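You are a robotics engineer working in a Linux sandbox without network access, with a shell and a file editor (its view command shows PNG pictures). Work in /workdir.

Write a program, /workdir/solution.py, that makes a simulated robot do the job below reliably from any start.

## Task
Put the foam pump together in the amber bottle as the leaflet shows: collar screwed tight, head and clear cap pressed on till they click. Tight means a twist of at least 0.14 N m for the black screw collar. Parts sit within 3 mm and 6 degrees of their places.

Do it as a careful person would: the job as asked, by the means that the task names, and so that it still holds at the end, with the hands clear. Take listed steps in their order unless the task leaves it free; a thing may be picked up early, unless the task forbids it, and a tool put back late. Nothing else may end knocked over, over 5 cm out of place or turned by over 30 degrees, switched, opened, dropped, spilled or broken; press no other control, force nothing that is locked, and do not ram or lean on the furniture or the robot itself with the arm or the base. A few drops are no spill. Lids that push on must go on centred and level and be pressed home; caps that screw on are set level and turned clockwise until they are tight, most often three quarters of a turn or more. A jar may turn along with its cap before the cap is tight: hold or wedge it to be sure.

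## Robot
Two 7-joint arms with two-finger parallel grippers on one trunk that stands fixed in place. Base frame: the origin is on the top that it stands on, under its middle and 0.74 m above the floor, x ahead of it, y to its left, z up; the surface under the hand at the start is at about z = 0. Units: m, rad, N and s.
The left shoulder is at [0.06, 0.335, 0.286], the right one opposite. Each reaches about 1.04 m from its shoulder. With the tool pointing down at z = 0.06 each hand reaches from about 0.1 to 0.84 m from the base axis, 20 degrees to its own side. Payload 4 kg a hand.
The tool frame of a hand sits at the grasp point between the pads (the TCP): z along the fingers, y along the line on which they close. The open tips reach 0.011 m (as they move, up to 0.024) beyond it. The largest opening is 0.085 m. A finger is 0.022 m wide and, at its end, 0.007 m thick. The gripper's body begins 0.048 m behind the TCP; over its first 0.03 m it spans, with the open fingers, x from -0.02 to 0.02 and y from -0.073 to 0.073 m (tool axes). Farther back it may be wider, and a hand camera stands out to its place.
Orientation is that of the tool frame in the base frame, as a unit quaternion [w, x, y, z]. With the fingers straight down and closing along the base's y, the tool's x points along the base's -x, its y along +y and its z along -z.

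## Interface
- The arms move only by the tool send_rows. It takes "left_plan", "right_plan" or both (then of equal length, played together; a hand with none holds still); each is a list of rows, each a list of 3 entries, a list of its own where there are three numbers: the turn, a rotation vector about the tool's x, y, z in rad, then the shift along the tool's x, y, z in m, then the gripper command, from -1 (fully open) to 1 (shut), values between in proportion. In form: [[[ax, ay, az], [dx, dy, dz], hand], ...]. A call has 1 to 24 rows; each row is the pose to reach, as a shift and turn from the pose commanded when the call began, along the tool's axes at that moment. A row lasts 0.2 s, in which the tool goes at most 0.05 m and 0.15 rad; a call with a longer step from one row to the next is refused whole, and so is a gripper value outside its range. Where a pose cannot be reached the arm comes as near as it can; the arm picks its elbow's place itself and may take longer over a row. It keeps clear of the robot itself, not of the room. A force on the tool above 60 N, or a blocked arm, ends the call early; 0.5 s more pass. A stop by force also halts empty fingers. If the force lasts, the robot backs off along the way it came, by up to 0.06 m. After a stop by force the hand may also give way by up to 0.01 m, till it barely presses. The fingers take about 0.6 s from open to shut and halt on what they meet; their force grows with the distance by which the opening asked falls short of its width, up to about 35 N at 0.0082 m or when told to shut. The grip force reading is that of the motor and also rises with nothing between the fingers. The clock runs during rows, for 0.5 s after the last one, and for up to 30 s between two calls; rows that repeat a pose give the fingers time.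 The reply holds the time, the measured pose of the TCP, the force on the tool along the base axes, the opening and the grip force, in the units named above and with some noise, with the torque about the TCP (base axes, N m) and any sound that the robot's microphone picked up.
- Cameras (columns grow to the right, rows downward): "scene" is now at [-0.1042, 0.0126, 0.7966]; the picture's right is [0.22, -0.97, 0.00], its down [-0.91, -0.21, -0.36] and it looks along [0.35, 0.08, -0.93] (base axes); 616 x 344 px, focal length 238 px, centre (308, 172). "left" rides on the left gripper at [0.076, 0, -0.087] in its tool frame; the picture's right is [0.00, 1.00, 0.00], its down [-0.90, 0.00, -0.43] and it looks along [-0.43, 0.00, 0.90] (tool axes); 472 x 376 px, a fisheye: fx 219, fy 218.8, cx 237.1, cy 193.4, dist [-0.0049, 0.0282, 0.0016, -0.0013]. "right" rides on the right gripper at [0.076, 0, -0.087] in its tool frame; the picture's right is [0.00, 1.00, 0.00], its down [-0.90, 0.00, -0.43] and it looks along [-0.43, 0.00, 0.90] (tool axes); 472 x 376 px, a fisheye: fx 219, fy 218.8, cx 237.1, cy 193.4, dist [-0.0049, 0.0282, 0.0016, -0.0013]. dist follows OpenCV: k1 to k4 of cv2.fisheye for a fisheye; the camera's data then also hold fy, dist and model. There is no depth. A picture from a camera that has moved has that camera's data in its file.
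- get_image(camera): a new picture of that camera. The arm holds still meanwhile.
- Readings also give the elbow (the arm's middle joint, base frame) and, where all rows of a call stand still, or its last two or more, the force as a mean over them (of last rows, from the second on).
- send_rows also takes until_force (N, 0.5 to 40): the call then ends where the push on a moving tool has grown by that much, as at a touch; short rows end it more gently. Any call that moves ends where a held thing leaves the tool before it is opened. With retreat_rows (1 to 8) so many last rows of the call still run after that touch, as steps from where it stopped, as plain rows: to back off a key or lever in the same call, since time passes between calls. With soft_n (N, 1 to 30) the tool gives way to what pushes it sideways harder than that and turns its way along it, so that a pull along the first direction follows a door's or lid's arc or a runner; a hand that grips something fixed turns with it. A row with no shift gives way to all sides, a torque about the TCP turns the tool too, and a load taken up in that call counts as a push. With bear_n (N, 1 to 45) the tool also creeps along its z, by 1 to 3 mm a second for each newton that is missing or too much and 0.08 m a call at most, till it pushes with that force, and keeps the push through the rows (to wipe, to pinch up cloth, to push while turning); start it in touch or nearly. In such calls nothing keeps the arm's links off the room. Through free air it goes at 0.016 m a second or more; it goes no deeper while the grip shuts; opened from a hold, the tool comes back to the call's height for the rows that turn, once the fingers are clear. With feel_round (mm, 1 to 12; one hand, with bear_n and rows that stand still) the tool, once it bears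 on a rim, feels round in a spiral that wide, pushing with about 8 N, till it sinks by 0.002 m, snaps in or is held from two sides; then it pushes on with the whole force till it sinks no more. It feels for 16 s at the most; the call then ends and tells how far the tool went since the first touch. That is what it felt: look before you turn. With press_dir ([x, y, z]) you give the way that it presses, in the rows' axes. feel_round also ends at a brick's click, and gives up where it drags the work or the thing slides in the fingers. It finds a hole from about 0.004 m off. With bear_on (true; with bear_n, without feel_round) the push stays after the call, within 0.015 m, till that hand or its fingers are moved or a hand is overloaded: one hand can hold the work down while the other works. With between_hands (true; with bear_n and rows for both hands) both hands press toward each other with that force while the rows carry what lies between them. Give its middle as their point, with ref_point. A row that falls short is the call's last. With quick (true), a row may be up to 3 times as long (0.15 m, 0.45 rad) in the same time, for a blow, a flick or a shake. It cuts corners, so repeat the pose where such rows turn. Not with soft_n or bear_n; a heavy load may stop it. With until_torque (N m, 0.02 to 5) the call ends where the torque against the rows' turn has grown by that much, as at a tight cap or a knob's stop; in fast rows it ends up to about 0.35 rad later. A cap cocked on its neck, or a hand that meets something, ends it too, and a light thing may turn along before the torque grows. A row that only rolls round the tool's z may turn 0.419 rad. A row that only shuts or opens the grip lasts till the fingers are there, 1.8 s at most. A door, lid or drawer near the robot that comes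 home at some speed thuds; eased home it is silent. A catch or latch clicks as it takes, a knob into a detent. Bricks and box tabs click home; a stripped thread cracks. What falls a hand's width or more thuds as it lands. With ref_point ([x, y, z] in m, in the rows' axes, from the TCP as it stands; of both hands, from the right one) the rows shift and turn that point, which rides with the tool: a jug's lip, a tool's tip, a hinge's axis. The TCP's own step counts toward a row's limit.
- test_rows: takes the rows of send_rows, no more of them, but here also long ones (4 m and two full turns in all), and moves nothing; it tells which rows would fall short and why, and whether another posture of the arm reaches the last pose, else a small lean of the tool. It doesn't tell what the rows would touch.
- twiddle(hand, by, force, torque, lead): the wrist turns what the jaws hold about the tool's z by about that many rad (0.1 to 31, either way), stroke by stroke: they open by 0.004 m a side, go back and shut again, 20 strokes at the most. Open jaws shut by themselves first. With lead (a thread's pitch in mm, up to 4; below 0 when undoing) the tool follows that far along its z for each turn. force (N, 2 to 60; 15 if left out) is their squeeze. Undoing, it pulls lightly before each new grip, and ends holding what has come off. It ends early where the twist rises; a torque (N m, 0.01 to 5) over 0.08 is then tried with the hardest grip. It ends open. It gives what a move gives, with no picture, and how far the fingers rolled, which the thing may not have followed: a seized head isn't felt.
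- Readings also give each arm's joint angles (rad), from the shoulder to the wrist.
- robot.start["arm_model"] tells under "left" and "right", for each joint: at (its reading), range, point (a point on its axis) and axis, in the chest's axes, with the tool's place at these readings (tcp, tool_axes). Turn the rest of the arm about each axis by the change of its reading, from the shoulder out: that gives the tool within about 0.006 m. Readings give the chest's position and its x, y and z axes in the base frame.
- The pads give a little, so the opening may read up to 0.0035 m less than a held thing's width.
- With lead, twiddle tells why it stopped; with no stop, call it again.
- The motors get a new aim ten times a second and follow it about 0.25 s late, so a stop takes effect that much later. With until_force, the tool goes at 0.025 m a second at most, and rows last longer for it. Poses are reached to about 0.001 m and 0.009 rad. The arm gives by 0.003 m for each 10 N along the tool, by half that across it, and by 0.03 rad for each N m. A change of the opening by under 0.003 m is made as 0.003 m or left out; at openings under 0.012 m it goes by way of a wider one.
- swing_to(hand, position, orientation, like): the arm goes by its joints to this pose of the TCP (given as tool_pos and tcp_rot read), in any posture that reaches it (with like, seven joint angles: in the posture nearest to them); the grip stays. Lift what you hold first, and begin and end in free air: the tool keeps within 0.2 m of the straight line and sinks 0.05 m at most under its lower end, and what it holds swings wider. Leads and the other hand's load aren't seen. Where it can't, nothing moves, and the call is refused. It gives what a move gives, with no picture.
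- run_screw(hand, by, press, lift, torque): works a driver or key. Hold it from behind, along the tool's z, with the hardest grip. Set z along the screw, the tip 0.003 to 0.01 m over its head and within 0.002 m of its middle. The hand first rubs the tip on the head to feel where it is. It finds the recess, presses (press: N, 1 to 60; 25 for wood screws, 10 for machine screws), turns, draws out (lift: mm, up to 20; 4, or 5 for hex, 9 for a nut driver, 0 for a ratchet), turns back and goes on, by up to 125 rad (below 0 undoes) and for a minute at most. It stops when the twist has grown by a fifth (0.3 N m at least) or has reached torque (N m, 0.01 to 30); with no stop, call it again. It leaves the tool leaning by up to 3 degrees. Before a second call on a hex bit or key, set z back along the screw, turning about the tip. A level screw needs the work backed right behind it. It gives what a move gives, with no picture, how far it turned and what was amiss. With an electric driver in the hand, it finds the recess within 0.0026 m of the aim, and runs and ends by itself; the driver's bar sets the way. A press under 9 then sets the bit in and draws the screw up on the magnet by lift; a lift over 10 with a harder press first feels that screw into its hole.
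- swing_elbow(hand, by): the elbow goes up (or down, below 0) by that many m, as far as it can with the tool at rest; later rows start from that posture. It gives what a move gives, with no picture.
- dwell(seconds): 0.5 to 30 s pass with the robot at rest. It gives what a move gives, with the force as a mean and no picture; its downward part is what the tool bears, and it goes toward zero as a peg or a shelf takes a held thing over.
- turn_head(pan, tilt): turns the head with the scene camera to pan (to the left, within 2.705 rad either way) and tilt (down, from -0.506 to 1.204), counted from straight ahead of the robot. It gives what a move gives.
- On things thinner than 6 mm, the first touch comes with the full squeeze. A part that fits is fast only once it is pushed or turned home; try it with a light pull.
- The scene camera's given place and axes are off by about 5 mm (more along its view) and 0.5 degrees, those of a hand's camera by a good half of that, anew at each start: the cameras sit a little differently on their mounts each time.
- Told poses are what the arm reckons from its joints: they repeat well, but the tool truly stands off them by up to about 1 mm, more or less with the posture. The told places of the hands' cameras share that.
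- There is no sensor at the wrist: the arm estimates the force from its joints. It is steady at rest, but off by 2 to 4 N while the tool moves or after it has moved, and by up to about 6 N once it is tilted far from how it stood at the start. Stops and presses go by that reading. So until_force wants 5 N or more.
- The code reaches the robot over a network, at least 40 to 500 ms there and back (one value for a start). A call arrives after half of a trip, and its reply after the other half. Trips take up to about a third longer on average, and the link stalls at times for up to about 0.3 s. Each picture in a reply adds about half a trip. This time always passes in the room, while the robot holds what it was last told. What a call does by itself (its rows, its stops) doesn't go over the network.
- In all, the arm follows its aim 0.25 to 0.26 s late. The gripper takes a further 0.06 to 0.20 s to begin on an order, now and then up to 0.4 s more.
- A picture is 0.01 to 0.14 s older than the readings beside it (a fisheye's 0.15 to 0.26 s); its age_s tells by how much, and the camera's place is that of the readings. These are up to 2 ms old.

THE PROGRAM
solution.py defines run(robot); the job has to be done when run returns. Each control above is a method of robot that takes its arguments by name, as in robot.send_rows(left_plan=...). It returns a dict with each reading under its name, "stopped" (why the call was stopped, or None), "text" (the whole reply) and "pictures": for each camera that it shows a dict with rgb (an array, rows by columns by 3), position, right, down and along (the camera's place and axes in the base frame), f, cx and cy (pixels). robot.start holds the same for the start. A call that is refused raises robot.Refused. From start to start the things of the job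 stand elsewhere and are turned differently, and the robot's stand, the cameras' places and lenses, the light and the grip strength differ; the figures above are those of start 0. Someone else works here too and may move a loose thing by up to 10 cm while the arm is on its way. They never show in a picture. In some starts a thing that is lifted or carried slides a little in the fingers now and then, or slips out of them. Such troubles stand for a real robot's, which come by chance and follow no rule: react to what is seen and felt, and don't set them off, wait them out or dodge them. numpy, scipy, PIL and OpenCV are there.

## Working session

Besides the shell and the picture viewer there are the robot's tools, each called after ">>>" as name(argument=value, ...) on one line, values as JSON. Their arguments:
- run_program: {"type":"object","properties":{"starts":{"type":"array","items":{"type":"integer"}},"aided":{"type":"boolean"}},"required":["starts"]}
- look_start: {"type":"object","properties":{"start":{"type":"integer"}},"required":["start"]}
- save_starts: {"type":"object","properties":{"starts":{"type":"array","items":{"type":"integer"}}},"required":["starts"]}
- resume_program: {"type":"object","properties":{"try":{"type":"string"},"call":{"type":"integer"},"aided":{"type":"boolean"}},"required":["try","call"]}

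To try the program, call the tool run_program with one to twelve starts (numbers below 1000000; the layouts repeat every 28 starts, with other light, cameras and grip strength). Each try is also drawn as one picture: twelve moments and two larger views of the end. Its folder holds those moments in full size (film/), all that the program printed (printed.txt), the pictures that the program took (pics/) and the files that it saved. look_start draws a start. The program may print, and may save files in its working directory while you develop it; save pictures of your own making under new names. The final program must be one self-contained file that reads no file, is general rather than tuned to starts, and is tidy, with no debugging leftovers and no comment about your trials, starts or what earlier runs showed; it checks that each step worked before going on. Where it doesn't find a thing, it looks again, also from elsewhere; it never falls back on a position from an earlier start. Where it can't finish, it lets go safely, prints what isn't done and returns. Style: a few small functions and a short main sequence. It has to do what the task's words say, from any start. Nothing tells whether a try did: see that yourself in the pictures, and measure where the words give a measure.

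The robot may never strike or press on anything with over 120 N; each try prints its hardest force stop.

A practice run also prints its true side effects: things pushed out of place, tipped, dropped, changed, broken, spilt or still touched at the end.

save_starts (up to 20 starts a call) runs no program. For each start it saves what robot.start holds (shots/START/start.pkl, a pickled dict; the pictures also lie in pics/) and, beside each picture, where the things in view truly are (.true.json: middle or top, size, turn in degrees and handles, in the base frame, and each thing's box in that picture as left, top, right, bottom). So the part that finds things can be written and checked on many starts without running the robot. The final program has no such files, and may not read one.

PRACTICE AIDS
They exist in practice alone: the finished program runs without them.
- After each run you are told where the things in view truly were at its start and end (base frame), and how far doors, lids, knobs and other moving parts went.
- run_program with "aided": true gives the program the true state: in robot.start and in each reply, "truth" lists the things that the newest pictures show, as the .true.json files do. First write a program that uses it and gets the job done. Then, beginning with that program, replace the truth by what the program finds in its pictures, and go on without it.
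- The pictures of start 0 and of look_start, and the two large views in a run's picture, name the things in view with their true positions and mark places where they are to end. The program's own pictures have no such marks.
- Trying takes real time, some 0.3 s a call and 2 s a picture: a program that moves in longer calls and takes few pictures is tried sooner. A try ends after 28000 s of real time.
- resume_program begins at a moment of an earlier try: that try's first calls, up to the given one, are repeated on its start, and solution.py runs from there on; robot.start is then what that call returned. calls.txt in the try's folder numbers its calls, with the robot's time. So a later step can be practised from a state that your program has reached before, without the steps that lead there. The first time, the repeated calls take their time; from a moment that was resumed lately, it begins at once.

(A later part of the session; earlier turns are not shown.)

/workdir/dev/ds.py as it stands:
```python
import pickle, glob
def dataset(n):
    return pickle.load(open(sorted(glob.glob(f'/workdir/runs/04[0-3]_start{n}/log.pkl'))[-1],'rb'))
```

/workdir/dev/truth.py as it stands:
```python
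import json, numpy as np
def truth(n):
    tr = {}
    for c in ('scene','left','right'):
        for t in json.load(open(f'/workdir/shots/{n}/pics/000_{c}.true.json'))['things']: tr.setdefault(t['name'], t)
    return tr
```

```bash
cd /workdir && cat src/e_plan.py src/f_bench.py
```

```text
# ---------------------------------------------------------------- planning grasps

@dataclass
class Grasp:
    tool: np.ndarray          # the tool's pose in the part's frame
    width: float
    opening: float
    cost: float


def holds(band, tilt):
    """Tool poses at this tilt from a part's axis that hold the band, and what each lacks of a perfect hold."""
    heights = [band.low + 0.0102] if band.off else np.arange(band.low - 0.006, band.high + 0.008, 0.002)
    backs = np.arange(0, 0.011, 0.002) * np.sign(np.sin(tilt)) if abs(np.sin(tilt)) > 0.1 else [0]
    tools = pose([(-back, band.off, height) for back in backs for height in heights])
    tools = tools @ turn(Y, -tilt) @ TOOL_DOWN @ pose([0, 0, 0.01 - tip_reach(band.width)])
    x, _, z = np.moveaxis(carry(inv(tools), np.outer(np.linspace(band.low, band.high, 15), Z)), -1, 0)
    behind = tip_reach(band.width) - z
    inside = np.min([0.011 - np.abs(x), behind, 0.037 - behind], 0)
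    depth, length = inside.max(-1), (inside > 0).mean(-1) * (band.high - band.low)
    lack = 2 * np.maximum(0, 1 - depth / 0.008) + np.maximum(0, 1 - length / 0.014)
    good = (depth > 0.0025) & (length > min(0.005, 0.8 * (band.high - band.low)))
    return tools[good], lack[good]


def release_height(part, width, tools, below):
    """How far above its seat the part has to be let go for the fingers to clear what is below."""
    fingers = np.vstack([hand_points(width), hand_points(width + 0.008)])
    heights = np.r_[np.arange(0, part.drop + MM / 2, MM), np.inf]
    clear = [gap(carry(lifted(tools, part.seat + h), fingers), below) > (-MM if part is SEAL else 1.5 * MM) for h in heights[:-1]]
    return heights[np.argmax(clear + [np.full(np.shape(clear[0]), True)], 0)]


def approach(tool):
    return pose(0.05 * unit(Z - tool[..., :3, 2])) @ tool


def best_grasp(part, band, place, options, costs, solids):
    """The cheapest of some like tool poses, if any fits, counting also how narrowly the hand gets there."""
    own = [] if band.off else moved(place, part.solids)
    wider = [(frame, half) for frame, half in own if half[0] > band.width / 2 + MM or abs(frame[:3, 2] @ place[:3, 2]) < 0.5]
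    tools, least = place @ options, (0.5 if band.off else 1.2) * MM
    shut = gap(carry(tools, hand_points(band.width)), solids + wider)
    order = np.argsort(costs + 100 * np.maximum(0, 0.005 - shut) + 100 * (shut < least))[:4]
    order, found = order[shut[order] > least], []
    for play in ((0.005,) if band.off else (0.009, 0.006, 0.004)) if len(order) else ():
        opening = band.width + 2 * play
        way = np.linspace(tools[order], approach(tools[order]), 5)
        room = np.minimum(gap(carry(way, hand_points(opening)), solids + own).min(0), shut[order])
        total = costs[order] + 100 * np.maximum(0, 0.005 - room) + 20 * np.maximum(0, 0.012 - room) + 40 * (0.009 - play)
        found += [Grasp(options[i], band.width, opening, cost) for i, cost, fits in zip(order, total, room > least) if fits]
        if room[0] > 0.005:
            break
    return sorted(found, key=lambda grasp: grasp.cost)[:1]


def grasps(part, place, solids, below=None):
    """Grasps of a part where it lies, cheapest first; with below, only such as can also put it into the bottle."""
    solids = nearby(solids + MAST + ARM_BASES, place[:3, 3], 0.3)
    kinds, found, drops = [], [], {}
    for band in part.bands:
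        for tilt in [0] if band.off else np.radians(np.arange(-165, 181, 15)):
            tools, lack = holds(band, tilt)
            for azimuth in np.arctan2(place[2, 1], place[2, 0]) + around(24) if len(tools) else []:
                up = (place @ turn(Z, azimuth) @ tools[0])[2, :3]
                if up[2] < 0.01 and abs(up[1]) < 0.4:
                    awkward = 0.8 * (1 + up[2]) + 0.25 * abs(tilt) + 1.5 * max(0, -up[0]) + 2 * abs(up[1])
                    kinds.append((band, tilt, turn(Z, azimuth) @ tools, lack + awkward))
    for band, tilt, options, costs in sorted(kinds, key=lambda kind: kind[3].min()):
        found.sort(key=lambda grasp: -grasp.cost)
        while found and found[-1].cost < costs.min() + 0.3:
            yield found.pop()
        if (band, tilt) not in drops:
            drops[band, tilt] = 0 if below is None else release_height(part, band.width, options, below)
        costs = costs + 30 * drops[band, tilt]
        if costs.min() < np.inf:
            found += best_grasp(part, band, place, options[costs < np.inf], costs[costs < np.inf], solids)
    yield from sorted(found, key=lambda grasp: grasp.cost)


# ---------------------------------------------------------------- the two arms in the room

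def best_of(options, count):
    """The cheapest of the first few options that exist; an option begins with its cost."""
    return min(itertools.islice(filter(None, options), count), key=lambda option: option[0], default=None)


class Bench:
    """The arms, what is known of the room and the things, and moves that keep clear of them."""

    def __init__(self, robot):
        self.robot, self.arms = robot, [Arm(robot, "left"), Arm(robot, "right")]
        self.room, self.table = list(TABLE), None
        self.places, self.built, self.parking = {}, [], {}

    def other(self, arm):
        return self.arms[arm is self.arms[0]]

    def clicks(self):
        return sum(arm.clicks for arm in self.arms)

    def stack(self):
        """The bottle and the parts put in so far, in the bottle's frame."""
        return BOTTLE.solids + SHOULDER + [solid for part in self.built for solid in moved(pose(part.seat * Z), part.solids)]

    def things(self, *without):
        shapes = {BOTTLE: self.stack(), LEAFLET: EASEL}
        return [solid for thing, place in self.places.items() if thing not in without for solid in moved(place, shapes.get(thing, thing.solids))]

    def solids(self, *without):
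        return self.room + self.things(*without)

    def reach(self, arm, tools, solids, other=None):
        """Cost and posture for the first of some tool poses, such that the rest follow from it by short moves."""
        first = q = arm.chain.postures(tools[0])
        if not len(first):
            return None
        other = self.parked_balls(self.other(arm)) if other is None else other
        bulk, room, slack = hand_balls(0.05), np.ones(len(q)), np.ones(len(q))
        for tool in tools:
            q, there = arm.chain.follow(q, tool)
            room = np.minimum(room, np.where(there, arm.clearance(q, solids, other, bulk[bulk[:, 3] > 0.02]), -1))
            slack = np.minimum(slack, arm.chain.slack(q))
            good = (room > 0.003) & (slack > 0.04)
            first, q, room, slack = first[good], q[good], room[good], slack[good]
            if not len(q):
                return None
        travel = norm((first - arm.q) * JOINT_WEIGHTS, axis=1)
        cost = 0.12 * travel + 25 * np.maximum(0, 0.04 - room) + 3 * np.maximum(0, 0.3 - slack) + 2 * np.maximum(0, 0.4 - np.abs(q[:, 5]))
        return cost.min(), first[cost.argmin()]

    def clearance(self, arm):
        solids, other, hand = self.solids(), self.other(arm).balls(), arm.hand()
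        return lambda q: arm.clearance(q, solids, other, hand)

    def way(self, arm, q, margins=(0.025, 0.018, 0.012, 0.008), rounds=60):
        return next(filter(None, (route(arm.chain, arm.q, q, self.clearance(arm), margin, rounds) for margin in margins)), [])

    def go(self, arm, q):
        """Swing an arm to a posture by a free way, found anew where the arm leaves the planned one."""
        target = arm.chain.forward(q[None])[0][0]
        for attempt in range(4):
            if attempt:
                side = arm.chain.within(arm.q + 0.25 * random.standard_normal((40, 7)))
                all(map(arm.swing, self.way(arm, side[self.clearance(arm)(side).argmax()], rounds=10)))
            all(map(arm.swing, self.way(arm, q)))
            if np.abs(arm.tool - target).max() < 0.02:
                return
        raise Trouble(f"no free way for the {arm.side} arm")

    def furnish(self, table):
        """Take the room from the table's outline: an edge far from the arms' bases stands at a wall with a shelf."""
        self.table, (frame, half) = block(table, [0.8, 1.22, 1]), (table, TOP.solids[0][1])
        for axis, sign in itertools.product((0, 1), (1, -1)):
            out = sign * frame[:3, axis]
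            edge, facing = frame[:3, 3] @ out + half[axis], turn(Z, np.arctan2(out[1], out[0]))
            self.room.append(block(facing @ pose([edge + 0.95, 0, 0]), [1, 6, 6]))
            if min(edge - base[:3, 3] @ out for base, _ in ARM_BASES) > 0.15:
                fixtures = block(facing @ pose([edge + 0.5, 0, 0]), [1, 6, 6]), block(facing @ pose([edge + 0.3, 0, 1.645]), [1, 6, 2])
                self.room += [solid for solid in fixtures if min(gap(arm.balls(), [solid]) for arm in self.arms) > -0.025]
        for arm in self.arms:
            if distance(arm.chain.points[3], self.room) < 0.08:
                (arm.chain.high if arm.q[1] < 0 else arm.chain.low)[1] = 0

    def choose_parking(self, arm):
        """A roomy, compact posture away from the work, and easy to get to from the way the arm stands."""
        q = arm.chain.within(arm.q + random.standard_normal((5000, 7)) * [0.9, 0.5, 0.8, 0.5, 0.5, 0.5, 0])
        tool, joints, _ = arm.chain.forward(q)
        balls = np.concatenate([link_balls(tool, joints), tool[:, None, :, 3] * [1, 1, 1, 0.05]], 1)
        span = norm(balls[..., :2] - arm.chain.points[0][:2], axis=2).max(1)
        fit = (span < 0.42) & (balls[..., 2].min(1) > 0.22) & (balls[..., 2].max(1) < 0.8) & (tool[:, 2, 3] < 0.6)
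        q, balls = q[fit], balls[fit]
        room = arm.clearance(q, self.solids(), self.other(arm).balls(), hand_balls(OPEN))
        work = (self.places[BOARD][:3, 3] + self.places[BOTTLE][:3, 3]) / 2
        away = np.minimum(distance(balls[..., :3], [rod(work, work + 0.6 * Z, 0)]), 0.5)
        merit = away.mean(1) + away[:, 4:].min(1) + 10 * np.minimum(room, 0.04) - 0.05 * norm(q - arm.q, axis=1)
        self.parking[arm] = next((own for own in q[np.argsort(-merit)[:30]] if self.way(arm, own, [0.02], 5)), arm.q)

    def parked_balls(self, arm):
        tool, joints, _ = arm.chain.forward(self.parking[arm][None])
        return np.vstack([link_balls(tool, joints)[0], carry(tool[0], hand_balls(OPEN))])

    def parked(self, arm):
        return np.abs(arm.q - self.parking[arm]).max() < 0.2

    def park(self, arm):
        if not self.parked(arm):
            self.go(arm, self.parking[arm])

    def send(self, arm, q):
        """Bring one arm to a posture with the other out of its way."""
        self.park(self.other(arm))
        self.go(arm, q)

    def plan_look(self, point, span, earlier=(), leans=(0, 0.6), arms=None):
        """Cost, arm and posture for a clear sight of a point, from another side than the earlier camera places."""
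        solids = self.solids()

        def option(arm):
            frame = turn(Z, random.uniform(0, 7)) @ turn(Y, random.uniform(*leans)) @ turn(Z, random.uniform(0, 7))
            eye = point + span * frame[:3, 2]
            tool = pose(eye) @ frame @ TOOL_DOWN @ turn(Y, 0.15) @ pose(-CAMERA_PLACE)
            hidden = first_hit(eye, -frame[None, :3, 2], solids + MAST + ARM_BASES)[0] < span - 0.04
            found = not hidden and gap(carry(tool, arm.hand()), solids + MAST + ARM_BASES) > 0.025 and self.reach(arm, [tool], solids)
            if found and gap(link_balls(*arm.chain.forward(found[1][None])[:2])[0], [rod(eye, point, 0.01)]) > 0:
                alike = sum(max(0, 0.55 - norm(unit(place - point) - frame[:3, 2])) for place in earlier)
                return found[0] + 5 * alike + 0.5 * (not self.parked(self.other(arm))), arm, found[1]
        return best_of((option(arm) for _ in range(150) for arm in arms or self.arms), 16)

    def plan_pick(self, arm, part, grasp):
        tool = self.places[part] @ grasp.tool
        return self.reach(arm, [approach(tool), tool, lifted(tool, self.lift(part))], self.solids(part))

    def lift(self, part):
        """How far a part has to rise to come free of what it stands on or in."""
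        balls, heights = carry(self.places[part], balls_of(part.solids)), np.arange(0.04, 0.14, 0.01)
        free = gap(carry(pose(np.outer(heights, Z)), balls), self.solids(part)) > 0.005
        return heights[np.argmax(free)]

    def plan_put(self, arm, part, grasp, count=24):
        """Cost, posture and the part's pose at its seat."""
        solids, hand = self.solids(part, BOTTLE), hand_balls(grasp.width + 0.008)
        rise = self.hover_height(part)

        def option(yaw):
            seat = lifted(self.places[BOTTLE], part.seat) @ turn(Z, yaw)
            tools = lifted(seat @ grasp.tool, np.array([rise, 0.0, 0.05]))
            found = gap(carry(tools, hand), solids + MAST + ARM_BASES).min() > 0.008 and self.reach(arm, tools, solids)
            return found and (*found, seat)
        return best_of(map(option, around(24)[np.arange(24) * 7 % 24]), count)

    def hover_height(self, part):
        """How far above its seat a part is well clear of the bottle and what sticks out of it."""
        return top_of(self.stack()) + 0.025 - part.seat

    def plan_direct(self, part):
        """Cost, arm, grasp and posture for taking a part so that it can go straight into the bottle."""
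        puts = {}

        def option(grasp, arm):
            pick, key = self.plan_pick(arm, part, grasp), (arm, *np.round(grasp.tool[2, :3], 2))
            if pick and key not in puts:
                puts[key] = self.plan_put(arm, part, grasp, 3)
            return pick and puts[key] and (grasp.cost + pick[0] + puts[key][0], arm, grasp, pick[1])
        choices = grasps(part, self.places[part], self.solids(part), self.stack())
        return best_of((option(grasp, arm) for grasp in choices for arm in self.arms), 8)

    def free_spots(self, part):
        """Free places on the table, best first: roomy, near the bottle and not too near an arm's base."""
        grid = np.stack(np.meshgrid(np.arange(0.1, 0.6, 0.025), np.arange(-0.6, 0.5, 0.025), [0.012]), -1).reshape(-1, 3)
        things = self.solids(part)[1:] + MAST + ARM_BASES
        room = np.minimum(distance(grid[:, None] + np.outer([0, 0.08], Z), things).min(1), -distance(grid, [self.table]))
        spans = np.array([norm((grid - arm.chain.points[0])[:, :2], axis=1) for arm in self.arms])
        cost = 20 * np.maximum(0, 0.11 - room) + norm(grid - self.places[BOTTLE][:3, 3], axis=1)
        cost += 10 * np.maximum(0, np.abs(spans - 0.46) - 0.17).sum(0) + random.uniform(0, 0.1, len(grid))
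        order = np.argsort(cost)
        return grid[order[room[order] > 0.05]][:5] * [1, 1, 0]

    def plan_set_down(self, arm, part, grasp, standing):
        """Cost, posture and the part's pose for setting it on the table, on its foot or else on its side."""
        solids = self.solids(part)
        hand = np.vstack([hand_points(grasp.width), hand_points(grasp.width + 0.012)])

        def option(spot, yaw, rest):
            place = pose(spot) @ turn(Z, yaw) @ rest
            tools = lifted(place @ grasp.tool, np.array([0.05, 0.001]))
            clear = gap(carry(tools, hand), solids + MAST + ARM_BASES).min() > 0.5 * MM
            found = clear and self.reach(arm, tools, solids)
            return found and (*found, place)
        roll = np.arctan2(grasp.tool[0, 1], grasp.tool[1, 1])
        rests = [np.eye(4)] if standing else [lying(part) @ turn(Z, roll + flip) for flip in (0, np.pi)]
        rests = [rest for rest in rests if (rest @ grasp.tool)[2, 2] < -0.2]
        return best_of(itertools.starmap(option, itertools.product(self.free_spots(part), around(12), rests)), 6)

    def plan_shift(self, part, standing):
        """Cost, arm, grasp and posture for taking a part so that it can be set down in a better way."""
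        puts = {}

        def option(grasp, arm):
            pick, key = self.plan_pick(arm, part, grasp), (arm, *np.round(grasp.tool[2], 3))
            if pick and key not in puts:
                puts[key] = self.plan_set_down(arm, part, grasp, standing)
            return pick and puts[key] and (grasp.cost + pick[0] + puts[key][0], arm, grasp, pick[1])
        choices = grasps(part, self.places[part], self.solids(part))
        return best_of((option(grasp, arm) for grasp in choices for arm in self.arms), 4)


    def plan_above(self, arm, height, other=None, count=12):
        """Cost, arm, posture and tool pose for working straight down on the bottle's axis."""
        solids = self.solids(BOTTLE)

        def option(yaw):
            tool = lifted(self.places[BOTTLE], height) @ turn(Z, yaw) @ TOOL_DOWN
            found = self.reach(arm, lifted(tool, np.array([0.04, -0.01])), solids, other)
            return found and (found[0], arm, found[1], tool)
        return best_of(map(option, around(12)[np.arange(12) * 5 % 12]), count)

    def plan_hold(self, height):
        """Cost, arm, posture and tool pose for holding the bottle from the side so that the other arm can work above it."""
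        solids = self.solids(BOTTLE, COLLAR)

        def option(arm, yaw, tilt):
            tool = lifted(self.places[BOTTLE], 0.036) @ turn(Z, yaw) @ turn(Y, tilt) @ TOOL_DOWN @ pose([0, 0, -0.006])
            way = np.array([approach(tool), tool])
            found = gap(carry(way, hand_balls(OPEN)), solids + MAST + ARM_BASES).min() > 0.004 and self.reach(arm, way, solids)
            return found and (found[0] + 3 * (1.4 - tilt), arm, found[1], tool)

        def shared(cost, arm, q, tool):
            tools, joints, _ = arm.chain.forward(arm.chain.follow(q[None], tool)[0])
            above = self.plan_above(self.other(arm), height, link_balls(tools, joints)[0], 4)
            return above and (cost + above[0], arm, q, tool)
        options = filter(None, itertools.starmap(option, itertools.product(self.arms, around(36), (1.4, 1.25))))
        return best_of(itertools.starmap(shared, sorted(options, key=lambda option: option[0])), 6)
```

```bash
cd /workdir && cat src/g_watch.py src/h_task.py; cat dev/aid.py dev/sub.py
```

```text
# ---------------------------------------------------------------- keeping track of the things

CONVINCING = {TOP: 0.3, LEAFLET: 0.3, BOARD: 0.08, BOTTLE: 0.08, HEAD: 0.06, SPRING: 0.03}


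def convincing(thing, find):
    return find.quality > CONVINCING.get(thing, 0.1)


def middle_of(thing, place):
    return carry(place, thing.middle[None])[0]


def calibrate(arm, picture):
    """Find how the hand's camera sits on its mount from where it sees the open fingers."""
    view = View(picture, np.zeros((0, 4))).within(arm.tool)
    pads = fit([Match(PADS, view, [])], np.eye(4), [0.003, 0.003, 0.003, 0, 0, 0.004], blurs=(BLURS[0], *BLURS))
    arm.camera_error = inv(view.frame) @ inv(pads.place) @ view.frame


def picture_of(bench, camera):
    return bench.robot.get_image(camera=camera)["pictures"][camera]


def view_of(bench, picture, arm=None, loaded=True):
    return View(picture, np.vstack([own.balls(loaded) for own in bench.arms]), arm.camera_error if arm else np.eye(4))


def glance(bench, arm):
    return view_of(bench, picture_of(bench, arm.side), arm)


def look(bench, point, span, count, views=(), leans=(0, 0.6)):
    """Views of a point from several sides, added to those at hand; an arm that holds something does the looking itself."""
    views = list(views)
    for _ in range(count):
        plan = bench.plan_look(point, span, [view.eye for view in views], leans, [arm for arm in bench.arms if arm.part])
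        if plan:
            bench.send(*plan[1:])
            views.append(glance(bench, plan[1]))
    return views


def matches_of(bench, thing, views):
    """The thing as it would show among the others, where it is not in the bottle."""
    others = MAST[:3] + ARM_BASES + bench.things(thing, *PARTS * (thing is LEAFLET))
    return [Match(thing, view, others) for view in views]


def ground_of(bench):
    return moved(bench.table[0], TOP.solids) + (moved(bench.places[BOARD], BOARD.solids) if BOARD in bench.places else [])


def station_of(bench, part):
    return bench.places[BOARD] @ pose(MM * np.array(STATIONS[part]))


def scan_room(bench):
    """Find the table, the leaflet, the board and roughly the bottle with the head's camera, and with more views where it takes them."""
    views = [view_of(bench, bench.robot.start["pictures"][arm.side], arm) for arm in bench.arms]
    places, others = {}, MAST[:3] + ARM_BASES
    for pans, tilt in (((-0.9, 0.9, 0), 1.2), ((-1.6, -0.45, 0.45), 1.0), ((-1.2, 1.3, 0), 0.8)):
        for pan in pans:
            bench.robot.turn_head(pan=pan, tilt=tilt)
            views.insert(0, view_of(bench, picture_of(bench, "scene")))
        for thing in (thing for thing in (TOP, LEAFLET, BOARD, BOTTLE) if thing not in places):
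            matches = [Match(thing, view, others) for view in (views if thing is LEAFLET else views[:-2])]
            ground = moved(places[TOP], TOP.solids) if TOP in places else TABLE
            find = search(matches, 0.2 * X, 0.8, ground, count=2 if thing is TOP else 5, blurs=BLURS[:2])
            if convincing(thing, find):
                places[thing] = find.place
                others = others + moved(find.place, {TOP: [], LEAFLET: EASEL}.get(thing, thing.solids))
        if len(places) == 4:
            bench.furnish(places.pop(TOP))
            bench.places = places
            return
    raise Trouble("the table, the leaflet, the board and the bottle are not all in sight")


def spot_board(bench, views, shift=0.003):
    """Refit the board, either way round, and seek it anew if it is not where it was; the parts on its stations go with it."""
    matches, last = matches_of(bench, BOARD, views), bench.places[BOARD]
    find = fit(matches, last, freedom(BOARD, shift, 3 * shift), blurs=(BLURS[0], *BLURS))
    if shift > 0.005 or not convincing(BOARD, find) and find.length > 300:
        start = find if convincing(BOARD, find) else search(matches, last[:3, 3], 0.15, TABLE)
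        find = best_finds([fit(matches, start.place @ turn(Z, yaw), freedom(BOARD, 0.004, 0.01)) for yaw in (0, np.pi)], 1)[0]
    if convincing(BOARD, find) and find.length > 300:
        riders = [part for part in PARTS if part in bench.places and np.allclose(bench.places[part], station_of(bench, part), atol=MM)]
        bench.places[BOARD] = find.place
        bench.places.update({part: station_of(bench, part) for part in riders})


def spot(bench, thing, views, centre, radius):
    """Seek the bottle or a part in these views, on its station and on the ground within a circle; tell whether it is there."""
    matches = matches_of(bench, thing, views)
    finds = [search(matches, centre, radius, ground_of(bench), count=3)]
    if thing in PARTS:
        finds.append(fit(matches, station_of(bench, thing), freedom(BOARD, 0.5 * MM, 0), blurs=BLURS[2:], rounds=2))
    find = best_finds(finds, 1)[0]
    if convincing(thing, find):
        bench.places[thing] = find.place
    return convincing(thing, find)


def survey(bench):
    """Find the board, the bottle and the parts from above, keeping clear of where they may stand."""
    board = bench.places[BOARD]
    bench.places.update({BARREL: station_of(bench, BARREL), SPRING: board @ turn(Z, np.pi) @ inv(board) @ station_of(bench, BARREL) @ pose(0.066 * Z)})
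    bench.room.append(block(board, [0.6, 0.4, 0.14]))
    views = [view for x in (0.15, 0, -0.15) for view in look(bench, (board @ [x, 0, 0.03, 1])[:3], 0.27, 2)]
    del bench.room[-1], bench.places[BARREL], bench.places[SPRING]
    spot_board(bench, views, 0.008)
    for thing in (BOTTLE, SEAL, GAUZE, COLLAR, PISTON, BARREL, HEAD, CAP, SPRING):
        spot(bench, thing, views, board[:3, 3], 0.35)


def locate(bench, thing):
    """Find the bottle or a part where it was last seen, else from farther off all over the table."""
    centre = middle_of(thing, bench.places[thing] if thing in bench.places else station_of(bench, thing)) * [1, 1, 0]
    views = look(bench, centre + (0.07 if thing is BOTTLE else 0.03) * Z, 0.2, 2)
    spot_board(bench, views)
    if spot(bench, thing, views, centre, 0.13):
        return
    for step in (0.1, 0.25):
        for point in centre + step * heading(around(4) + random.uniform(0, 2)):
            wide = look(bench, point, 0.3, 2 * (distance(point, [bench.table]) < 0))
            if wide and spot(bench, thing, wide, point, 0.2):
                centre = middle_of(thing, bench.places[thing])
                if spot(bench, thing, look(bench, centre, 0.2, 2), centre, 0.03):
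                    return
    raise Trouble(f"the {thing.name} is nowhere to be seen")


def assembly(bench):
    """The bottle with what is in it, as one thing."""
    frames = [(pose(part.seat * Z), part) for part in bench.built if part is not SPRING]
    return Thing("pump", "amber" if len(frames) < 3 else "mixed", BOTTLE.solids + [solid for frame, part in frames for solid in moved(frame, part.solids)],
                 [hole for frame, part in frames[-1:] for hole in moved(frame, part.holes)])


def confirm(bench, thing, views):
    """Correct the place of a thing along the ground from fresh views, as far as they show it; it must not have gone."""
    place = bench.places[thing]
    matches = [Match(assembly(bench) if thing is BOTTLE else thing, view, MAST[:3] + ARM_BASES + bench.things(thing)) for view in views]
    find = fit(matches, place, [0.0015, 0.0015, 0, 0, 0, 0.03 * (abs(place[2, 2]) < 0.9)], blurs=BLURS[1:])
    if find.length > 60 and thing is not SPRING:
        require(convincing(thing, find), f"the {thing.name} is no longer where it was")
        bench.places[thing] = find.place


def check_hold(bench, arm, picture):
    """Correct how the part sits between the fingers from the hand's picture."""
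    matches = [Match(arm.part, view_of(bench, picture, arm, loaded=False).within(arm.tool), [])]
    firm = fit(matches, inv(arm.grasp.tool), [MM, 0.3 * MM, 0, 0, 0.01, 0], blurs=BLURS[1:])
    slid = best_finds([fit(matches, firm.place, [0.004, 0, 0.004, 0, 0.12, 0], blurs=(BLURS[1], *BLURS[1:])) for _ in range(3)], 1)[0]
    find = slid if slid.quality > firm.quality + 0.05 else firm
    if convincing(arm.part, find):
        arm.grasp.tool = inv(find.place)


def seated(bench, part, views, proud):
    """Whether the views show the part in the bottle, at most so far above its seat; if it shows there at all, its place is kept."""
    guess = bench.places.pop(part)
    confirm(bench, BOTTLE, views)
    others, close = MAST[:3] + ARM_BASES + bench.things(BOTTLE), moved(bench.places[BOTTLE], bench.stack())
    matches = [Match(part, view, others, close) for view in views]
    finds = [fit(matches, guess, [MM, MM, 0.002, 0.02, 0.02, 0.05], blurs=BLURS[1:])]
    if finds[0].quality < 0.15:
        finds += [fit(matches, lifted(guess, rise), [0.003, 0.003, 0.004, 0.15, 0.15, 0.1], blurs=(BLURS[1], *BLURS[1:])) for rise in np.arange(0, 0.03, 0.004)]
    find = best_finds(finds, 1)[0]
    bench.places[part] = find.place if convincing(part, find) else guess
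    top = (inv(bench.places[BOTTLE]) @ find.place @ [0, 0, part.height, 1])[:3] - (part.seat + part.height) * Z
    return convincing(part, find) and norm(top[:2]) < 0.004 and -0.003 < top[2] < proud + 0.003 and find.place[2, 2] > 0.98


# ---------------------------------------------------------------- handling the parts

TOUCH = 6.0
SQUEEZE = 0.003
PECKS = np.vstack([np.zeros(3), 1.3 * MM * heading(around(6)), 2.6 * MM * heading(around(12))])


def pick(bench, part, arm, grasp, q):
    """Take a part and lift it free."""
    arm.grip(grasp.opening)
    bench.send(arm, q)
    confirm(bench, part, [glance(bench, arm)])
    tool = bench.places[part] @ grasp.tool
    arm.move(approach(tool))
    if arm.move(tool, 0.004, TOUCH) or norm(arm.tool[:3, 3] - tool[:3, 3]) < 0.002:
        arm.grip(grasp.width - SQUEEZE - MM * (part is SEAL))
    if not (arm.holding() and arm.width < grasp.width + 0.003):
        arm.grip(grasp.opening)
        arm.move(approach(tool))
        raise Trouble("the fingers did not get hold of it")
    arm.move(lifted(arm.aim, bench.lift(part)), 0.008)
    arm.part, arm.grasp = part, grasp


def let_go(bench, arm):
    """Open the fingers and draw them back along themselves."""
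    part, arm.part = arm.part, None
    bench.places[part] = arm.tool @ inv(arm.grasp.tool)
    arm.grip(arm.grasp.opening)
    arm.move(arm.aim @ pose(-0.045 * Z), 0.008)


def set_down(bench, arm, stances=(True, False)):
    """Put what the arm holds on a free place on the table, standing if it can, else lying."""
    plan = next(filter(None, (bench.plan_set_down(arm, arm.part, arm.grasp, standing) for standing in stances)), None)
    require(plan, "there is no way to set it down")
    bench.send(arm, plan[1])
    arm.move(lifted(plan[2] @ arm.grasp.tool, -MM), 0.003, TOUCH)
    let_go(bench, arm)


def fetch(bench, part):
    """The arm that holds the part so that it can go in; a part that lies awkwardly is first set down in a better way."""
    for _ in range(3):
        locate(bench, part)
        plan = bench.plan_direct(part)
        if plan:
            pick(bench, part, *plan[1:])
            return plan[1]
        plan, standing = next(((plan, standing) for standing in (True, False) for plan in [bench.plan_shift(part, standing)] if plan), (None, None))
        require(plan, "neither hand can get at it")
        pick(bench, part, *plan[1:])
        set_down(bench, plan[1], [standing])
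    raise Trouble("it keeps lying awkwardly")


def feel_in(arm, tool, push):
    """Lower the held part till the tool is at this pose; where it is stopped short, lift it a little and try beside."""
    centre, least, peck, height = np.zeros(3), np.inf, 0, arm.aim[2, 3] - tool[2, 3]
    while peck < len(PECKS):
        aim = pose(centre + PECKS[peck]) @ tool
        arm.move(lifted(aim, height))
        arm.move(lifted(aim, -0.002), 0.003, push)
        short = arm.tool[2, 3] - tool[2, 3]
        if not arm.holding() or short < 0.0025:
            return arm.holding()
        if short < least - 0.002:
            centre, least, peck = centre + PECKS[peck], short, 0
        peck, height = peck + 1, short + 0.002
        arm.move(lifted(aim, height))
    return False


def put(bench, arm):
    """Carry the held part over the bottle, feel it into its place and let go."""
    part, plan = arm.part, bench.plan_put(arm, arm.part, arm.grasp)
    require(plan, "the hand can't bring it to the bottle")
    bench.send(arm, plan[1])
    require(arm.holding(), "it slipped out of the fingers")
    picture = picture_of(bench, arm.side)
    check_hold(bench, arm, picture)
    confirm(bench, BOTTLE, [view_of(bench, picture, arm)])
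    seat = lifted(bench.places[BOTTLE], part.seat) @ turn(Z, turn_toward(bench.places[BOTTLE], arm.aim @ inv(arm.grasp.tool)))
    above = release_height(part, arm.grasp.width, arm.grasp.tool, bench.stack())
    require(above < np.inf, "it has slid too far in the fingers")
    hover = lifted(seat @ arm.grasp.tool, bench.hover_height(part))
    arm.move(hover)
    if not feel_in(arm, lifted(seat @ arm.grasp.tool, part.proud + above), 12 if part is HEAD else TOUCH):
        arm.move(pose(arm.aim[:3, 3] * [1, 1, 0] + hover[2, 3] * Z, hover[:3, :3]), 0.008)
        raise Trouble("it does not go in" if arm.holding() else "it slipped out of the fingers")
    let_go(bench, arm)
    bench.places[part] = lifted(seat, part.proud)


def turn_toward(frame, other):
    """The turn about its z that brings a frame nearest to another."""
    axes = frame[:3, :3].T @ other[:3, :3]
    return np.arctan2(axes[1, 0] - axes[0, 1], axes[0, 0] + axes[1, 1])


def inspect(bench, part, proud=0.0):
    """Whether the part sits in its place, as seen from two sides or, in doubt, from two more."""
    point, views = bench.places[BOTTLE][:3, 3] + (part.seat + part.height - 0.02) * Z, []
    for _ in range(2):
        views = look(bench, point, 0.18, 2, views, (0.4, 0.9))
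        if seated(bench, part, views, proud):
            return True
    return False


def screw_tight(bench):
    """Hold the bottle with one hand and turn the collar with the other until it resists."""
    height = COLLAR.seat + COLLAR.proud + 0.009 + tip_reach(0.047)
    plan = bench.plan_hold(height)
    require(plan, "neither hand can hold the bottle")
    _, holder, q, tool = plan
    turner, last = bench.other(holder), bench.places[BOTTLE]
    holder.grip(OPEN)
    bench.send(holder, q)
    del bench.places[COLLAR]
    bench.built.append(COLLAR)
    try:
        confirm(bench, BOTTLE, [glance(bench, holder)])
        tool = bench.places[BOTTLE] @ inv(last) @ tool
        holder.move(approach(tool))
        require(holder.move(tool, 0.004, TOUCH), "the hand met something on its way to the bottle")
        holder.grip(0.047)
        require(0.052 < holder.width < 0.06, "the fingers missed the bottle")
        twist_collar(bench, turner, bench.plan_above(turner, height, holder.balls()))
    finally:
        bench.places[COLLAR] = lifted(bench.places[BOTTLE], bench.built.pop().seat)
        holder.grip(OPEN)
        holder.move(approach(tool), 0.008)


def twist_collar(bench, arm, plan):
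    require(plan, "the hand can't get above the collar")
    last = bench.places[BOTTLE]
    arm.grip(0.07)
    bench.go(arm, plan[2])
    confirm(bench, BOTTLE, [glance(bench, arm)])
    tool = bench.places[BOTTLE] @ inv(last) @ plan[3]
    arm.move(lifted(tool, 0.04))
    try:
        require(arm.move(tool, 0.004, TOUCH), "the hand met something on its way to the collar")
        for _ in range(3):
            arm.read(bench.robot.twiddle(hand=arm.side, by=20, force=20, torque=0.3, lead=3))
            print(arm.reply["text"])
            if arm.reply["stopped"]:
                break
    finally:
        arm.grip(0.07)
        arm.move(lifted(arm.aim, 0.05), 0.008)


def press_home(bench, part):
    """Press on the top of a part with the closed fingers until it clicks."""
    plan = best_of((bench.plan_above(arm, part.seat + part.height + tip_reach(0)) for arm in bench.arms), 2)
    require(plan, "neither hand can get above it")
    _, arm, q, tool = plan
    last = bench.places[BOTTLE]
    arm.grip(0)
    bench.send(arm, q)
    for push in (25, 40):
        arm.move(lifted(tool, 0.012))
        arm.move(lifted(tool, -0.03), 0.0015, push)
        if bench.clicks() > (part is CAP):
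            break
    rest = arm.tool[2, 3] - tool[2, 3]
    arm.move(lifted(tool, 0.04))
    require(abs(rest) < 0.004, "it does not go home")


def recover(bench):
    """Take stock after a trouble: forget a part that is no longer held and find the bottle again."""
    for arm in bench.arms:
        if arm.part and not arm.holding():
            bench.places[arm.part], arm.part = pose(arm.tool[:3, 3] * [1, 1, 0]), None
    locate(bench, BOTTLE)


def add(bench, part):
    """Get one part into its place and make it fast, starting over where a step fails."""
    placed = False
    for attempt in range(8):
        try:
            if attempt:
                recover(bench)
            if not placed:
                arm = next((arm for arm in bench.arms if arm.part), None) or fetch(bench, part)
                bench.places.pop(part, None)
                put(bench, arm)
            placed = part is SPRING or inspect(bench, part, part.proud + 0.002 * (part is HEAD))
            require(placed, "it is not in its place")
            if part.proud:
                screw_tight(bench) if part is COLLAR else press_home(bench, part)
                bench.places[part] = lifted(bench.places[part], part.seat - bench.places[part][2, 3])
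                require(inspect(bench, part), "it is not home")
            del bench.places[part]
            bench.built.append(part)
            return
        except Trouble as trouble:
            print(f"{part.name}: {trouble}")
    raise Trouble(f"gave up on the {part.name}")


def withdraw(bench):
    """Let go of everything and take both hands away."""
    for arm in bench.arms:
        with suppress(Trouble):
            if arm.part:
                set_down(bench, arm)
        with suppress(Trouble):
            if arm in bench.parking:
                bench.park(arm)


def run(robot):
    bench = Bench(robot)
    try:
        for arm in bench.arms:
            calibrate(arm, robot.start["pictures"][arm.side])
        scan_room(bench)
        for arm in bench.arms:
            bench.choose_parking(arm)
        survey(bench)
        for part in PARTS:
            add(bench, part)
    except Trouble as trouble:
        print(trouble)
    withdraw(bench)
    missing = [part.name for part in PARTS if part not in bench.built]
    print("Not done: " + ", ".join(missing) if missing else "The pump is put together.")

# ---- dev aids
NAMES = {t.name: t for t in PARTS + [BOTTLE, BOARD, LEAFLET]}
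def true_pose(t, head=None):
    thing = NAMES[t['name']]; c = np.array(t['centre']); yaw = np.radians(t['yaw']); tilt = np.radians(t['tilt'])
    if thing in (BOARD, LEAFLET, BOTTLE): return pose(c * [1, 1, 0]) @ turn(Z, yaw)
    if t['tilt'] < 3: F = turn(Z, yaw)
    elif t['tilt'] > 170: F = turn(Z, yaw) @ turn(X, np.pi)
    elif thing is HEAD:
        h = yaw - np.pi / 2 if head is None else head
        F = turn(Z, h) @ turn(Y, tilt) @ turn(Z, np.sign(np.sin(yaw - h)) * np.radians(66))
    else: F = turn(Z, 0. if head is None else head) @ turn(Y, tilt)
    return pose(c) @ F @ pose(-thing.height / 2 * Z)
def true_room(bench, board):
    B = abs(board[1, 0]) < 0.9
    bench.furnish(turn(Z, np.pi / 4) @ pose([0.126, -0.211, 0]) if B else pose([0.336, 0.2, 0]))
def true_bench(robot, truth, heads={}):
    bench = Bench(robot)
    for t in truth:
        if t['centre'][2] < 0.5 and t['name'] in NAMES: bench.places[NAMES[t['name']]] = true_pose(t, heads.get(t['name']))
    if BOARD not in bench.places:
        s, g = bench.places[SEAL], bench.places[SPRING]
        bench.places[BOARD] = pose((s @ [0.105, 0.04, 0, 1])[:3] * [1, 1, 0], s[:3, :3])
    for part in (SEAL, SPRING, GAUZE):
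        bench.places.setdefault(part, bench.places[BOARD] @ pose(MM * np.array(STATIONS[part])))
    true_room(bench, bench.places[BOARD])
    for arm in bench.arms: bench.choose_parking(arm)
    return bench
def said(rep):
    extra = {k: v for k, v in rep.items() if not k.startswith(('left', 'right', 'chest', 'head', 'text', 'pictures', 'truth', 'stopped')) and k != 't'}
    lines = [l for l in rep['text'].split('\n') if not l.startswith(('left', 'right', 'chest', 'head', 't:', 'stopped'))]
    if extra or lines: print('   TEXT:', ' | '.join(lines), extra)
_swing = Arm.swing
def logged_swing(self, q, halvings=3):
    q0 = self.q
    try: ok = _swing(self, q, halvings)
    except Trouble:
        tl = self.chain.forward(np.array([q0, q]))[0]
        print('STOPPED swing', self.side, np.round(q0, 2), np.round(q, 2), np.round(tl[:, :3, 3], 3)); raise
    if halvings == 3 and (not ok or VERBOSE): print('swing', ok, self.side, np.round(q0, 2).tolist(), np.round(q, 2).tolist(), 'got', np.round(self.q, 2).tolist(), np.round(self.tool[:3, 3], 3), self.reply['t'])
    return ok
Arm.swing = logged_swing
VERBOSE = False
def sub(p,a,b,c=1):
    p='/workdir/'+p; s=open(p).read(); assert a in s,(p,a); open(p,'w').write(s.replace(a,b,c))
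def between(p,a,b,new):
    p='/workdir/'+p; s=open(p).read(); i=s.index(a); j=s.index(b,i+1) if b else len(s); open(p,'w').write(s[:i]+new+s[j:])
```

```bash
cd /workdir && cat dev/vis.py dev/plantest.py dev/par.sh dev/mont.py; ls runs | tail -5; ls runs/043_start19 | head; head -20 runs/039_start24/calls.txt
```

```text
import sys, pickle, time, json, glob
sys.path.insert(0,'/workdir/dev')
from ds import dataset
from truth import truth as start_truth
exec(''.join(open(f).read() for f in sorted(glob.glob('/workdir/src/[a-f]_*.py')))+open('/workdir/dev/aid.py').read())
np.set_printoptions(precision=3,suppress=True,linewidth=170)
class R: pass
class Case:
    def __init__(s,n):
        s.n=n; s.d=dataset(n); s.log=s.d['log']; r=R(); r.start=s.d['start']; s.bench=Bench(r); s.arms=s.bench.arms
        if n in (5,19): s.log=s.log[:19 if n==5 else 20]
        s.truth={}
        for e in s.log:
            for t in e['truth']:
                if t['centre'][2]<.5 and t['name'] in NAMES: s.truth.setdefault(NAMES[t['name']],t)
        s.true={k:true_pose(t) for k,t in s.truth.items()}
        if BOARD not in s.true:
            p=s.true[SEAL]; s.true[BOARD]=pose((p@[0.105,0.04,0,1])[:3]*[1,1,0],p[:3,:3])
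        B=abs(s.true[BOARD][1,0])<.9; s.table=block(turn(Z, np.pi / 4) @ pose([0.126, -0.211, 0]) if B else pose([0.336, 0.2, 0]), [0.8, 1.22, 1])
    def pose_arms(s,i):
        e=s.log[i]
        for a,q,t,w in zip(s.arms,e['q'],e['tool'],e['width']): a.q,a.tool,a.width=q,t,w
    def balls(s,i):
        s.pose_arms(i); return np.vstack([a.balls() for a in s.arms])
    def tagged(s,*tags): return [i for i,e in enumerate(s.log) if e['tag'] in tags]
    def view(s,i,error=np.eye(4),balls=True):
        b=s.balls(i); return View(s.log[i]['pic'],b if balls else b[:0],error)
def overlay(rgb,view,items,centre=None,half=60,scale=4,others=[]):
    rgb=np.asarray(rgb)
    if centre is None: x0,y0,w,h=0,0,rgb.shape[1],rgb.shape[0]
    else:
        u=view.pixels(np.array([centre]))[0]; x0,y0,w,h=int(u[0])-half,int(u[1])-half,2*half,2*half
    M=np.array([[scale,0,-x0*scale],[0,scale,-y0*scale]],float)
    im=cv2.warpAffine(np.ascontiguousarray(rgb[:,:,::-1]),M,(int(w*scale),int(h*scale)),flags=cv2.INTER_CUBIC)
    im=(255*(im/255.)**.8).astype(np.uint8)
    for k,(thing,place) in enumerate(items):
        m=Match(thing,view,others); pts,_,_=m.outline(place,0.)
        if not len(pts): continue
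        a,b=np.split(view.pixels(pts,place),2); 
        for u in ((a+b)/2-[x0,y0])*scale: cv2.circle(im,(int(u[0]*16),int(u[1]*16)),12,[(0,255,0),(255,0,255),(0,255,255)][k%3],-1,cv2.LINE_AA,4)
    return im
def sheet(ims,cols,out='/tmp/m.png'):
    ims=ims+[0*ims[0]]*(-len(ims)%cols); cv2.imwrite(out,np.vstack([np.hstack(ims[k:k+cols]) for k in range(0,len(ims),cols)]))
def label(im,s): cv2.putText(im,s,(3,13),0,0.45,(0,255,255),1); return im
def bundle(c,side,idx=None,things=None,verbose=False):
    idx=[i for i,e in enumerate(c.log) if e['cam']==side] if idx is None else idx
    if len(idx)>10: idx=idx[::len(idx)//10+1]+idx[1:4:2]
    views=[c.view(i) for i in idx]
    others=MAST+ARM_BASES+[s for k,p in c.true.items() if k not in (BOARD,LEAFLET) and c.truth[k]['tilt']<3 for s in moved(p,k.solids)]
    ms=[Match(BOARD,v,others) for v in views]
    place,err=c.true[BOARD],np.eye(4)
    for blur,k in ((3.,1),(1.2,.5),(0.,.2),(0.,.1)):
        rel=[v.frame@inv(err)@inv(v.frame) for v in views]
        outs=[m.outline(r@place,blur) for m,r in zip(ms,rel)]
        def split(x): return nudge(np.c_[x[:,:2],np.zeros((len(x),3)),x[:,2]],place[:3,3])@place, err@nudge(x[:,3:])
        def rate(x):
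            P,E=split(x); return sum(m.rate(o,m.view.frame@inv(E)@inv(m.view.frame)@P,blur) for m,o in zip(ms,outs))
        x=climb(rate,k*np.array([.002,.002,.01,.002,.002,.002,.005,.005,.005]),10,120)
        q=rate(x[None])[0]/sum(o[1].sum() for o in outs)
        place,err=[a[0] for a in split(x[None])]
    return place,err,q,len(idx)
def vec(E): return np.r_[E[:3,3]*1000,np.degrees(Rotation.from_matrix(E[:3,:3]).as_rotvec())]
def main_side(c): return max(('left','right'),key=lambda s:sum(e['cam']==s for e in c.log))
import os
CAL={k:v for f in (0,1) if os.path.exists(f'/workdir/dev/calib{f}.pkl') for k,v in pickle.load(open(f'/workdir/dev/calib{f}.pkl','rb')).items()}
def tune(make,x0,pairs,steps=(1,.5,.25),span=3,fixed=()):
    x=np.array(x0,float)
    def score(x):
        th=make(x); tot=0
        for m,P in pairs:
            m.thing=th; tot+=m.rate(m.outline(P,0.),P[None],0.)[0]
        return tot
    for st in steps:
        for j in range(len(x)):
            if j in fixed: continue
            ds=np.arange(-span,span+1)*st; sc=[score(x+d*np.eye(len(x))[j]) for d in ds]; x[j]+=ds[np.argmax(sc)]
    return x,score(x)/len(pairs),score(np.array(x0,float))/len(pairs)
def pad_error(c,s):
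    idx=[i for i,e in enumerate(c.log) if e['cam']==s][:3]
    if not idx: return np.eye(4)
    views=[c.view(i,balls=False) for i in idx]
    for v,i in zip(views,idx): v.frame=inv(c.log[i]['tool'][s=='right'])@v.frame
    f=fit([Match(PADS,v,[]) for v in views],np.eye(4),[.003,.003,.003,0,0,.004],blurs=(3.,3.,1.2,0.))
    return inv(views[0].frame)@inv(f.place)@views[0].frame
def disc(centre,radius,pitch):
    g=np.stack(np.meshgrid(*[np.arange(-radius,radius,pitch)]*2,[0]),-1).reshape(-1,3); return g[norm(g,axis=1)<radius]+np.multiply(centre,[1,1,0])
def yaw_of(P): return np.degrees(np.arctan2(P[1,0],P[0,0]))
def setup(n,tags=('survey',)):
    c=Case(n); pl,E=pickle.load(open(f'/tmp/found{n}.pkl','rb')); pl={NAMES[k]:v for k,v in pl.items()}
    idx=c.tagged(*tags); views=[c.view(i,E[c.log[i]['cam']]) for i in idx]
    others=MAST[:3]+ARM_BASES+moved(c.true[LEAFLET],EASEL)+moved(pl[BOARD],BOARD.solids); ground=moved(c.table[0],TOP.solids)+moved(pl[BOARD],BOARD.solids)
    return c,pl,views,[c.log[i]['pic']['rgb'] for i in idx],others,ground
import sys, pickle, time, json, glob
sys.path.insert(0,'/workdir/dev')
from truth import truth
exec(''.join(open(f).read() for f in sorted(glob.glob('/workdir/src/[a-f]_*.py')))+open('/workdir/dev/aid.py').read())
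class R: pass
def mk(n, heads={}):
    r=R(); r.start=pickle.load(open(f'/workdir/shots/{n}/start.pkl','rb'))
    return true_bench(r, truth(n).values(), heads)
def desc(p, part, bench):
    if not p: return 'NONE'
    c,arm,g,q=p; T=bench.places[part]@g.tool
    return '%s c%.1f g%.1f tilt%4.0f vert%3.0f h%3.0f op%2.0f'%(arm.side[0],c,g.cost,np.degrees(np.arctan2(-g.tool[2,0],-g.tool[2,2])),np.degrees(np.arccos(-T[2,2])),1000*(g.tool@[0,0,tip_reach(g.width)-.01,1])[2],1000*(g.opening-g.width)/2)
if __name__=='__main__':
  for n in map(int,sys.argv[1:]):
    t0=time.time(); b=mk(n)
    print('start',n,[ (np.round(a.chain.forward(b.parking[a][None])[0][0,:3,3],2), np.round(a.clearance(a.q[None],b.solids(),b.other(a).balls(),a.hand()),3)) for a in b.arms], round(time.time()-t0,1))
    for a in b.arms:
        t0=time.time(); so,ot,h=b.solids(),b.other(a).balls(),a.hand()
        path=route(a.chain,a.q,b.parking[a],lambda q:a.clearance(q,so,ot,h),0.025); print('  park',a.side,path and len(path),round(time.time()-t0,1))
        a.q=b.parking[a]; a.tool=a.chain.forward(a.q[None])[0][0]
    for part in PARTS:
        if part in b.places:
            t0=time.time(); p=b.plan_direct(part); s=desc(p,part,b)
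            if not p: s+=' | stand '+desc(b.plan_shift(part,True),part,b)+' | lie '+desc(b.plan_shift(part,False),part,b)
            print('  %-20s'%part.name,s,round(time.time()-t0,1)); del b.places[part]
        b.built.append(part)
#!/bin/bash
# dev/par.sh script [starts...]
export OMP_NUM_THREADS=1 OPENBLAS_NUM_THREADS=1; s=$1; shift; a=(${@:-$(seq 0 27)}); e=(); o=()
for i in "${!a[@]}"; do if ((i%2)); then o+=(${a[i]}); else e+=(${a[i]}); fi; done
python3 $s ${e[@]} > /tmp/a.txt & python3 $s ${o[@]} > /tmp/b.txt; wait; sort -s -n -k1,1 /tmp/a.txt /tmp/b.txt
import sys, cv2, numpy as np, argparse
ap=argparse.ArgumentParser(); ap.add_argument('out'); ap.add_argument('files',nargs='+'); ap.add_argument('-c',type=int,default=3); ap.add_argument('-s',type=float,default=1); ap.add_argument('-r',action='store_true'); ap.add_argument('--crop',type=int,nargs=4); ap.add_argument('-g',type=float,default=1)
a=ap.parse_args()
ims=[]
for f in a.files:
    im=cv2.imread(f)
    if a.crop: im=im[a.crop[1]:a.crop[3],a.crop[0]:a.crop[2]]
    if a.r: im=im[::-1,::-1].copy()
    if a.g!=1: im=(255*(im/255.)**a.g).astype(np.uint8)
    im=cv2.resize(im,None,fx=a.s,fy=a.s,interpolation=cv2.INTER_CUBIC if a.s>1 else cv2.INTER_AREA)
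    p=f.split('/'); lab=p[-1].replace('.png','')
    if len(p)>2: lab=p[-3][-12:]+' '+lab
    cv2.putText(im,lab,(3,12),0,0.42,(0,255,255),1)
    ims.append(im)
h=max(i.shape[0] for i in ims); w=max(i.shape[1] for i in ims)
rows=(len(ims)+a.c-1)//a.c
M=np.zeros((rows*h,a.c*w,3),np.uint8)
for k,im in enumerate(ims):
    y,x=k//a.c*h,k%a.c*w; M[y:y+im.shape[0],x:x+im.shape[1]]=im
cv2.imwrite(a.out,M)
043_start24
043_start25
043_start26
043_start27
043_start5
calls.txt
film
film.png
log.pkl
pics
printed.txt
solution.py
1 0.1 s get_image
2 3.5 s swing_to
3 5.8 s swing_to
4 8.2 s swing_to
5 8.9 s send_rows
6 10.2 s send_rows
7 11.4 s send_rows
8 13.8 s swing_to
9 14.6 s send_rows
10 16.1 s send_rows
11 16.9 s send_rows
12 17.6 s send_rows
13 19.4 s send_rows
14 20.3 s send_rows
15 21.5 s send_rows
16 23.0 s send_rows
17 23.1 s get_image
18 24.3 s send_rows
19 25.8 s send_rows
20 25.9 s get_image
```

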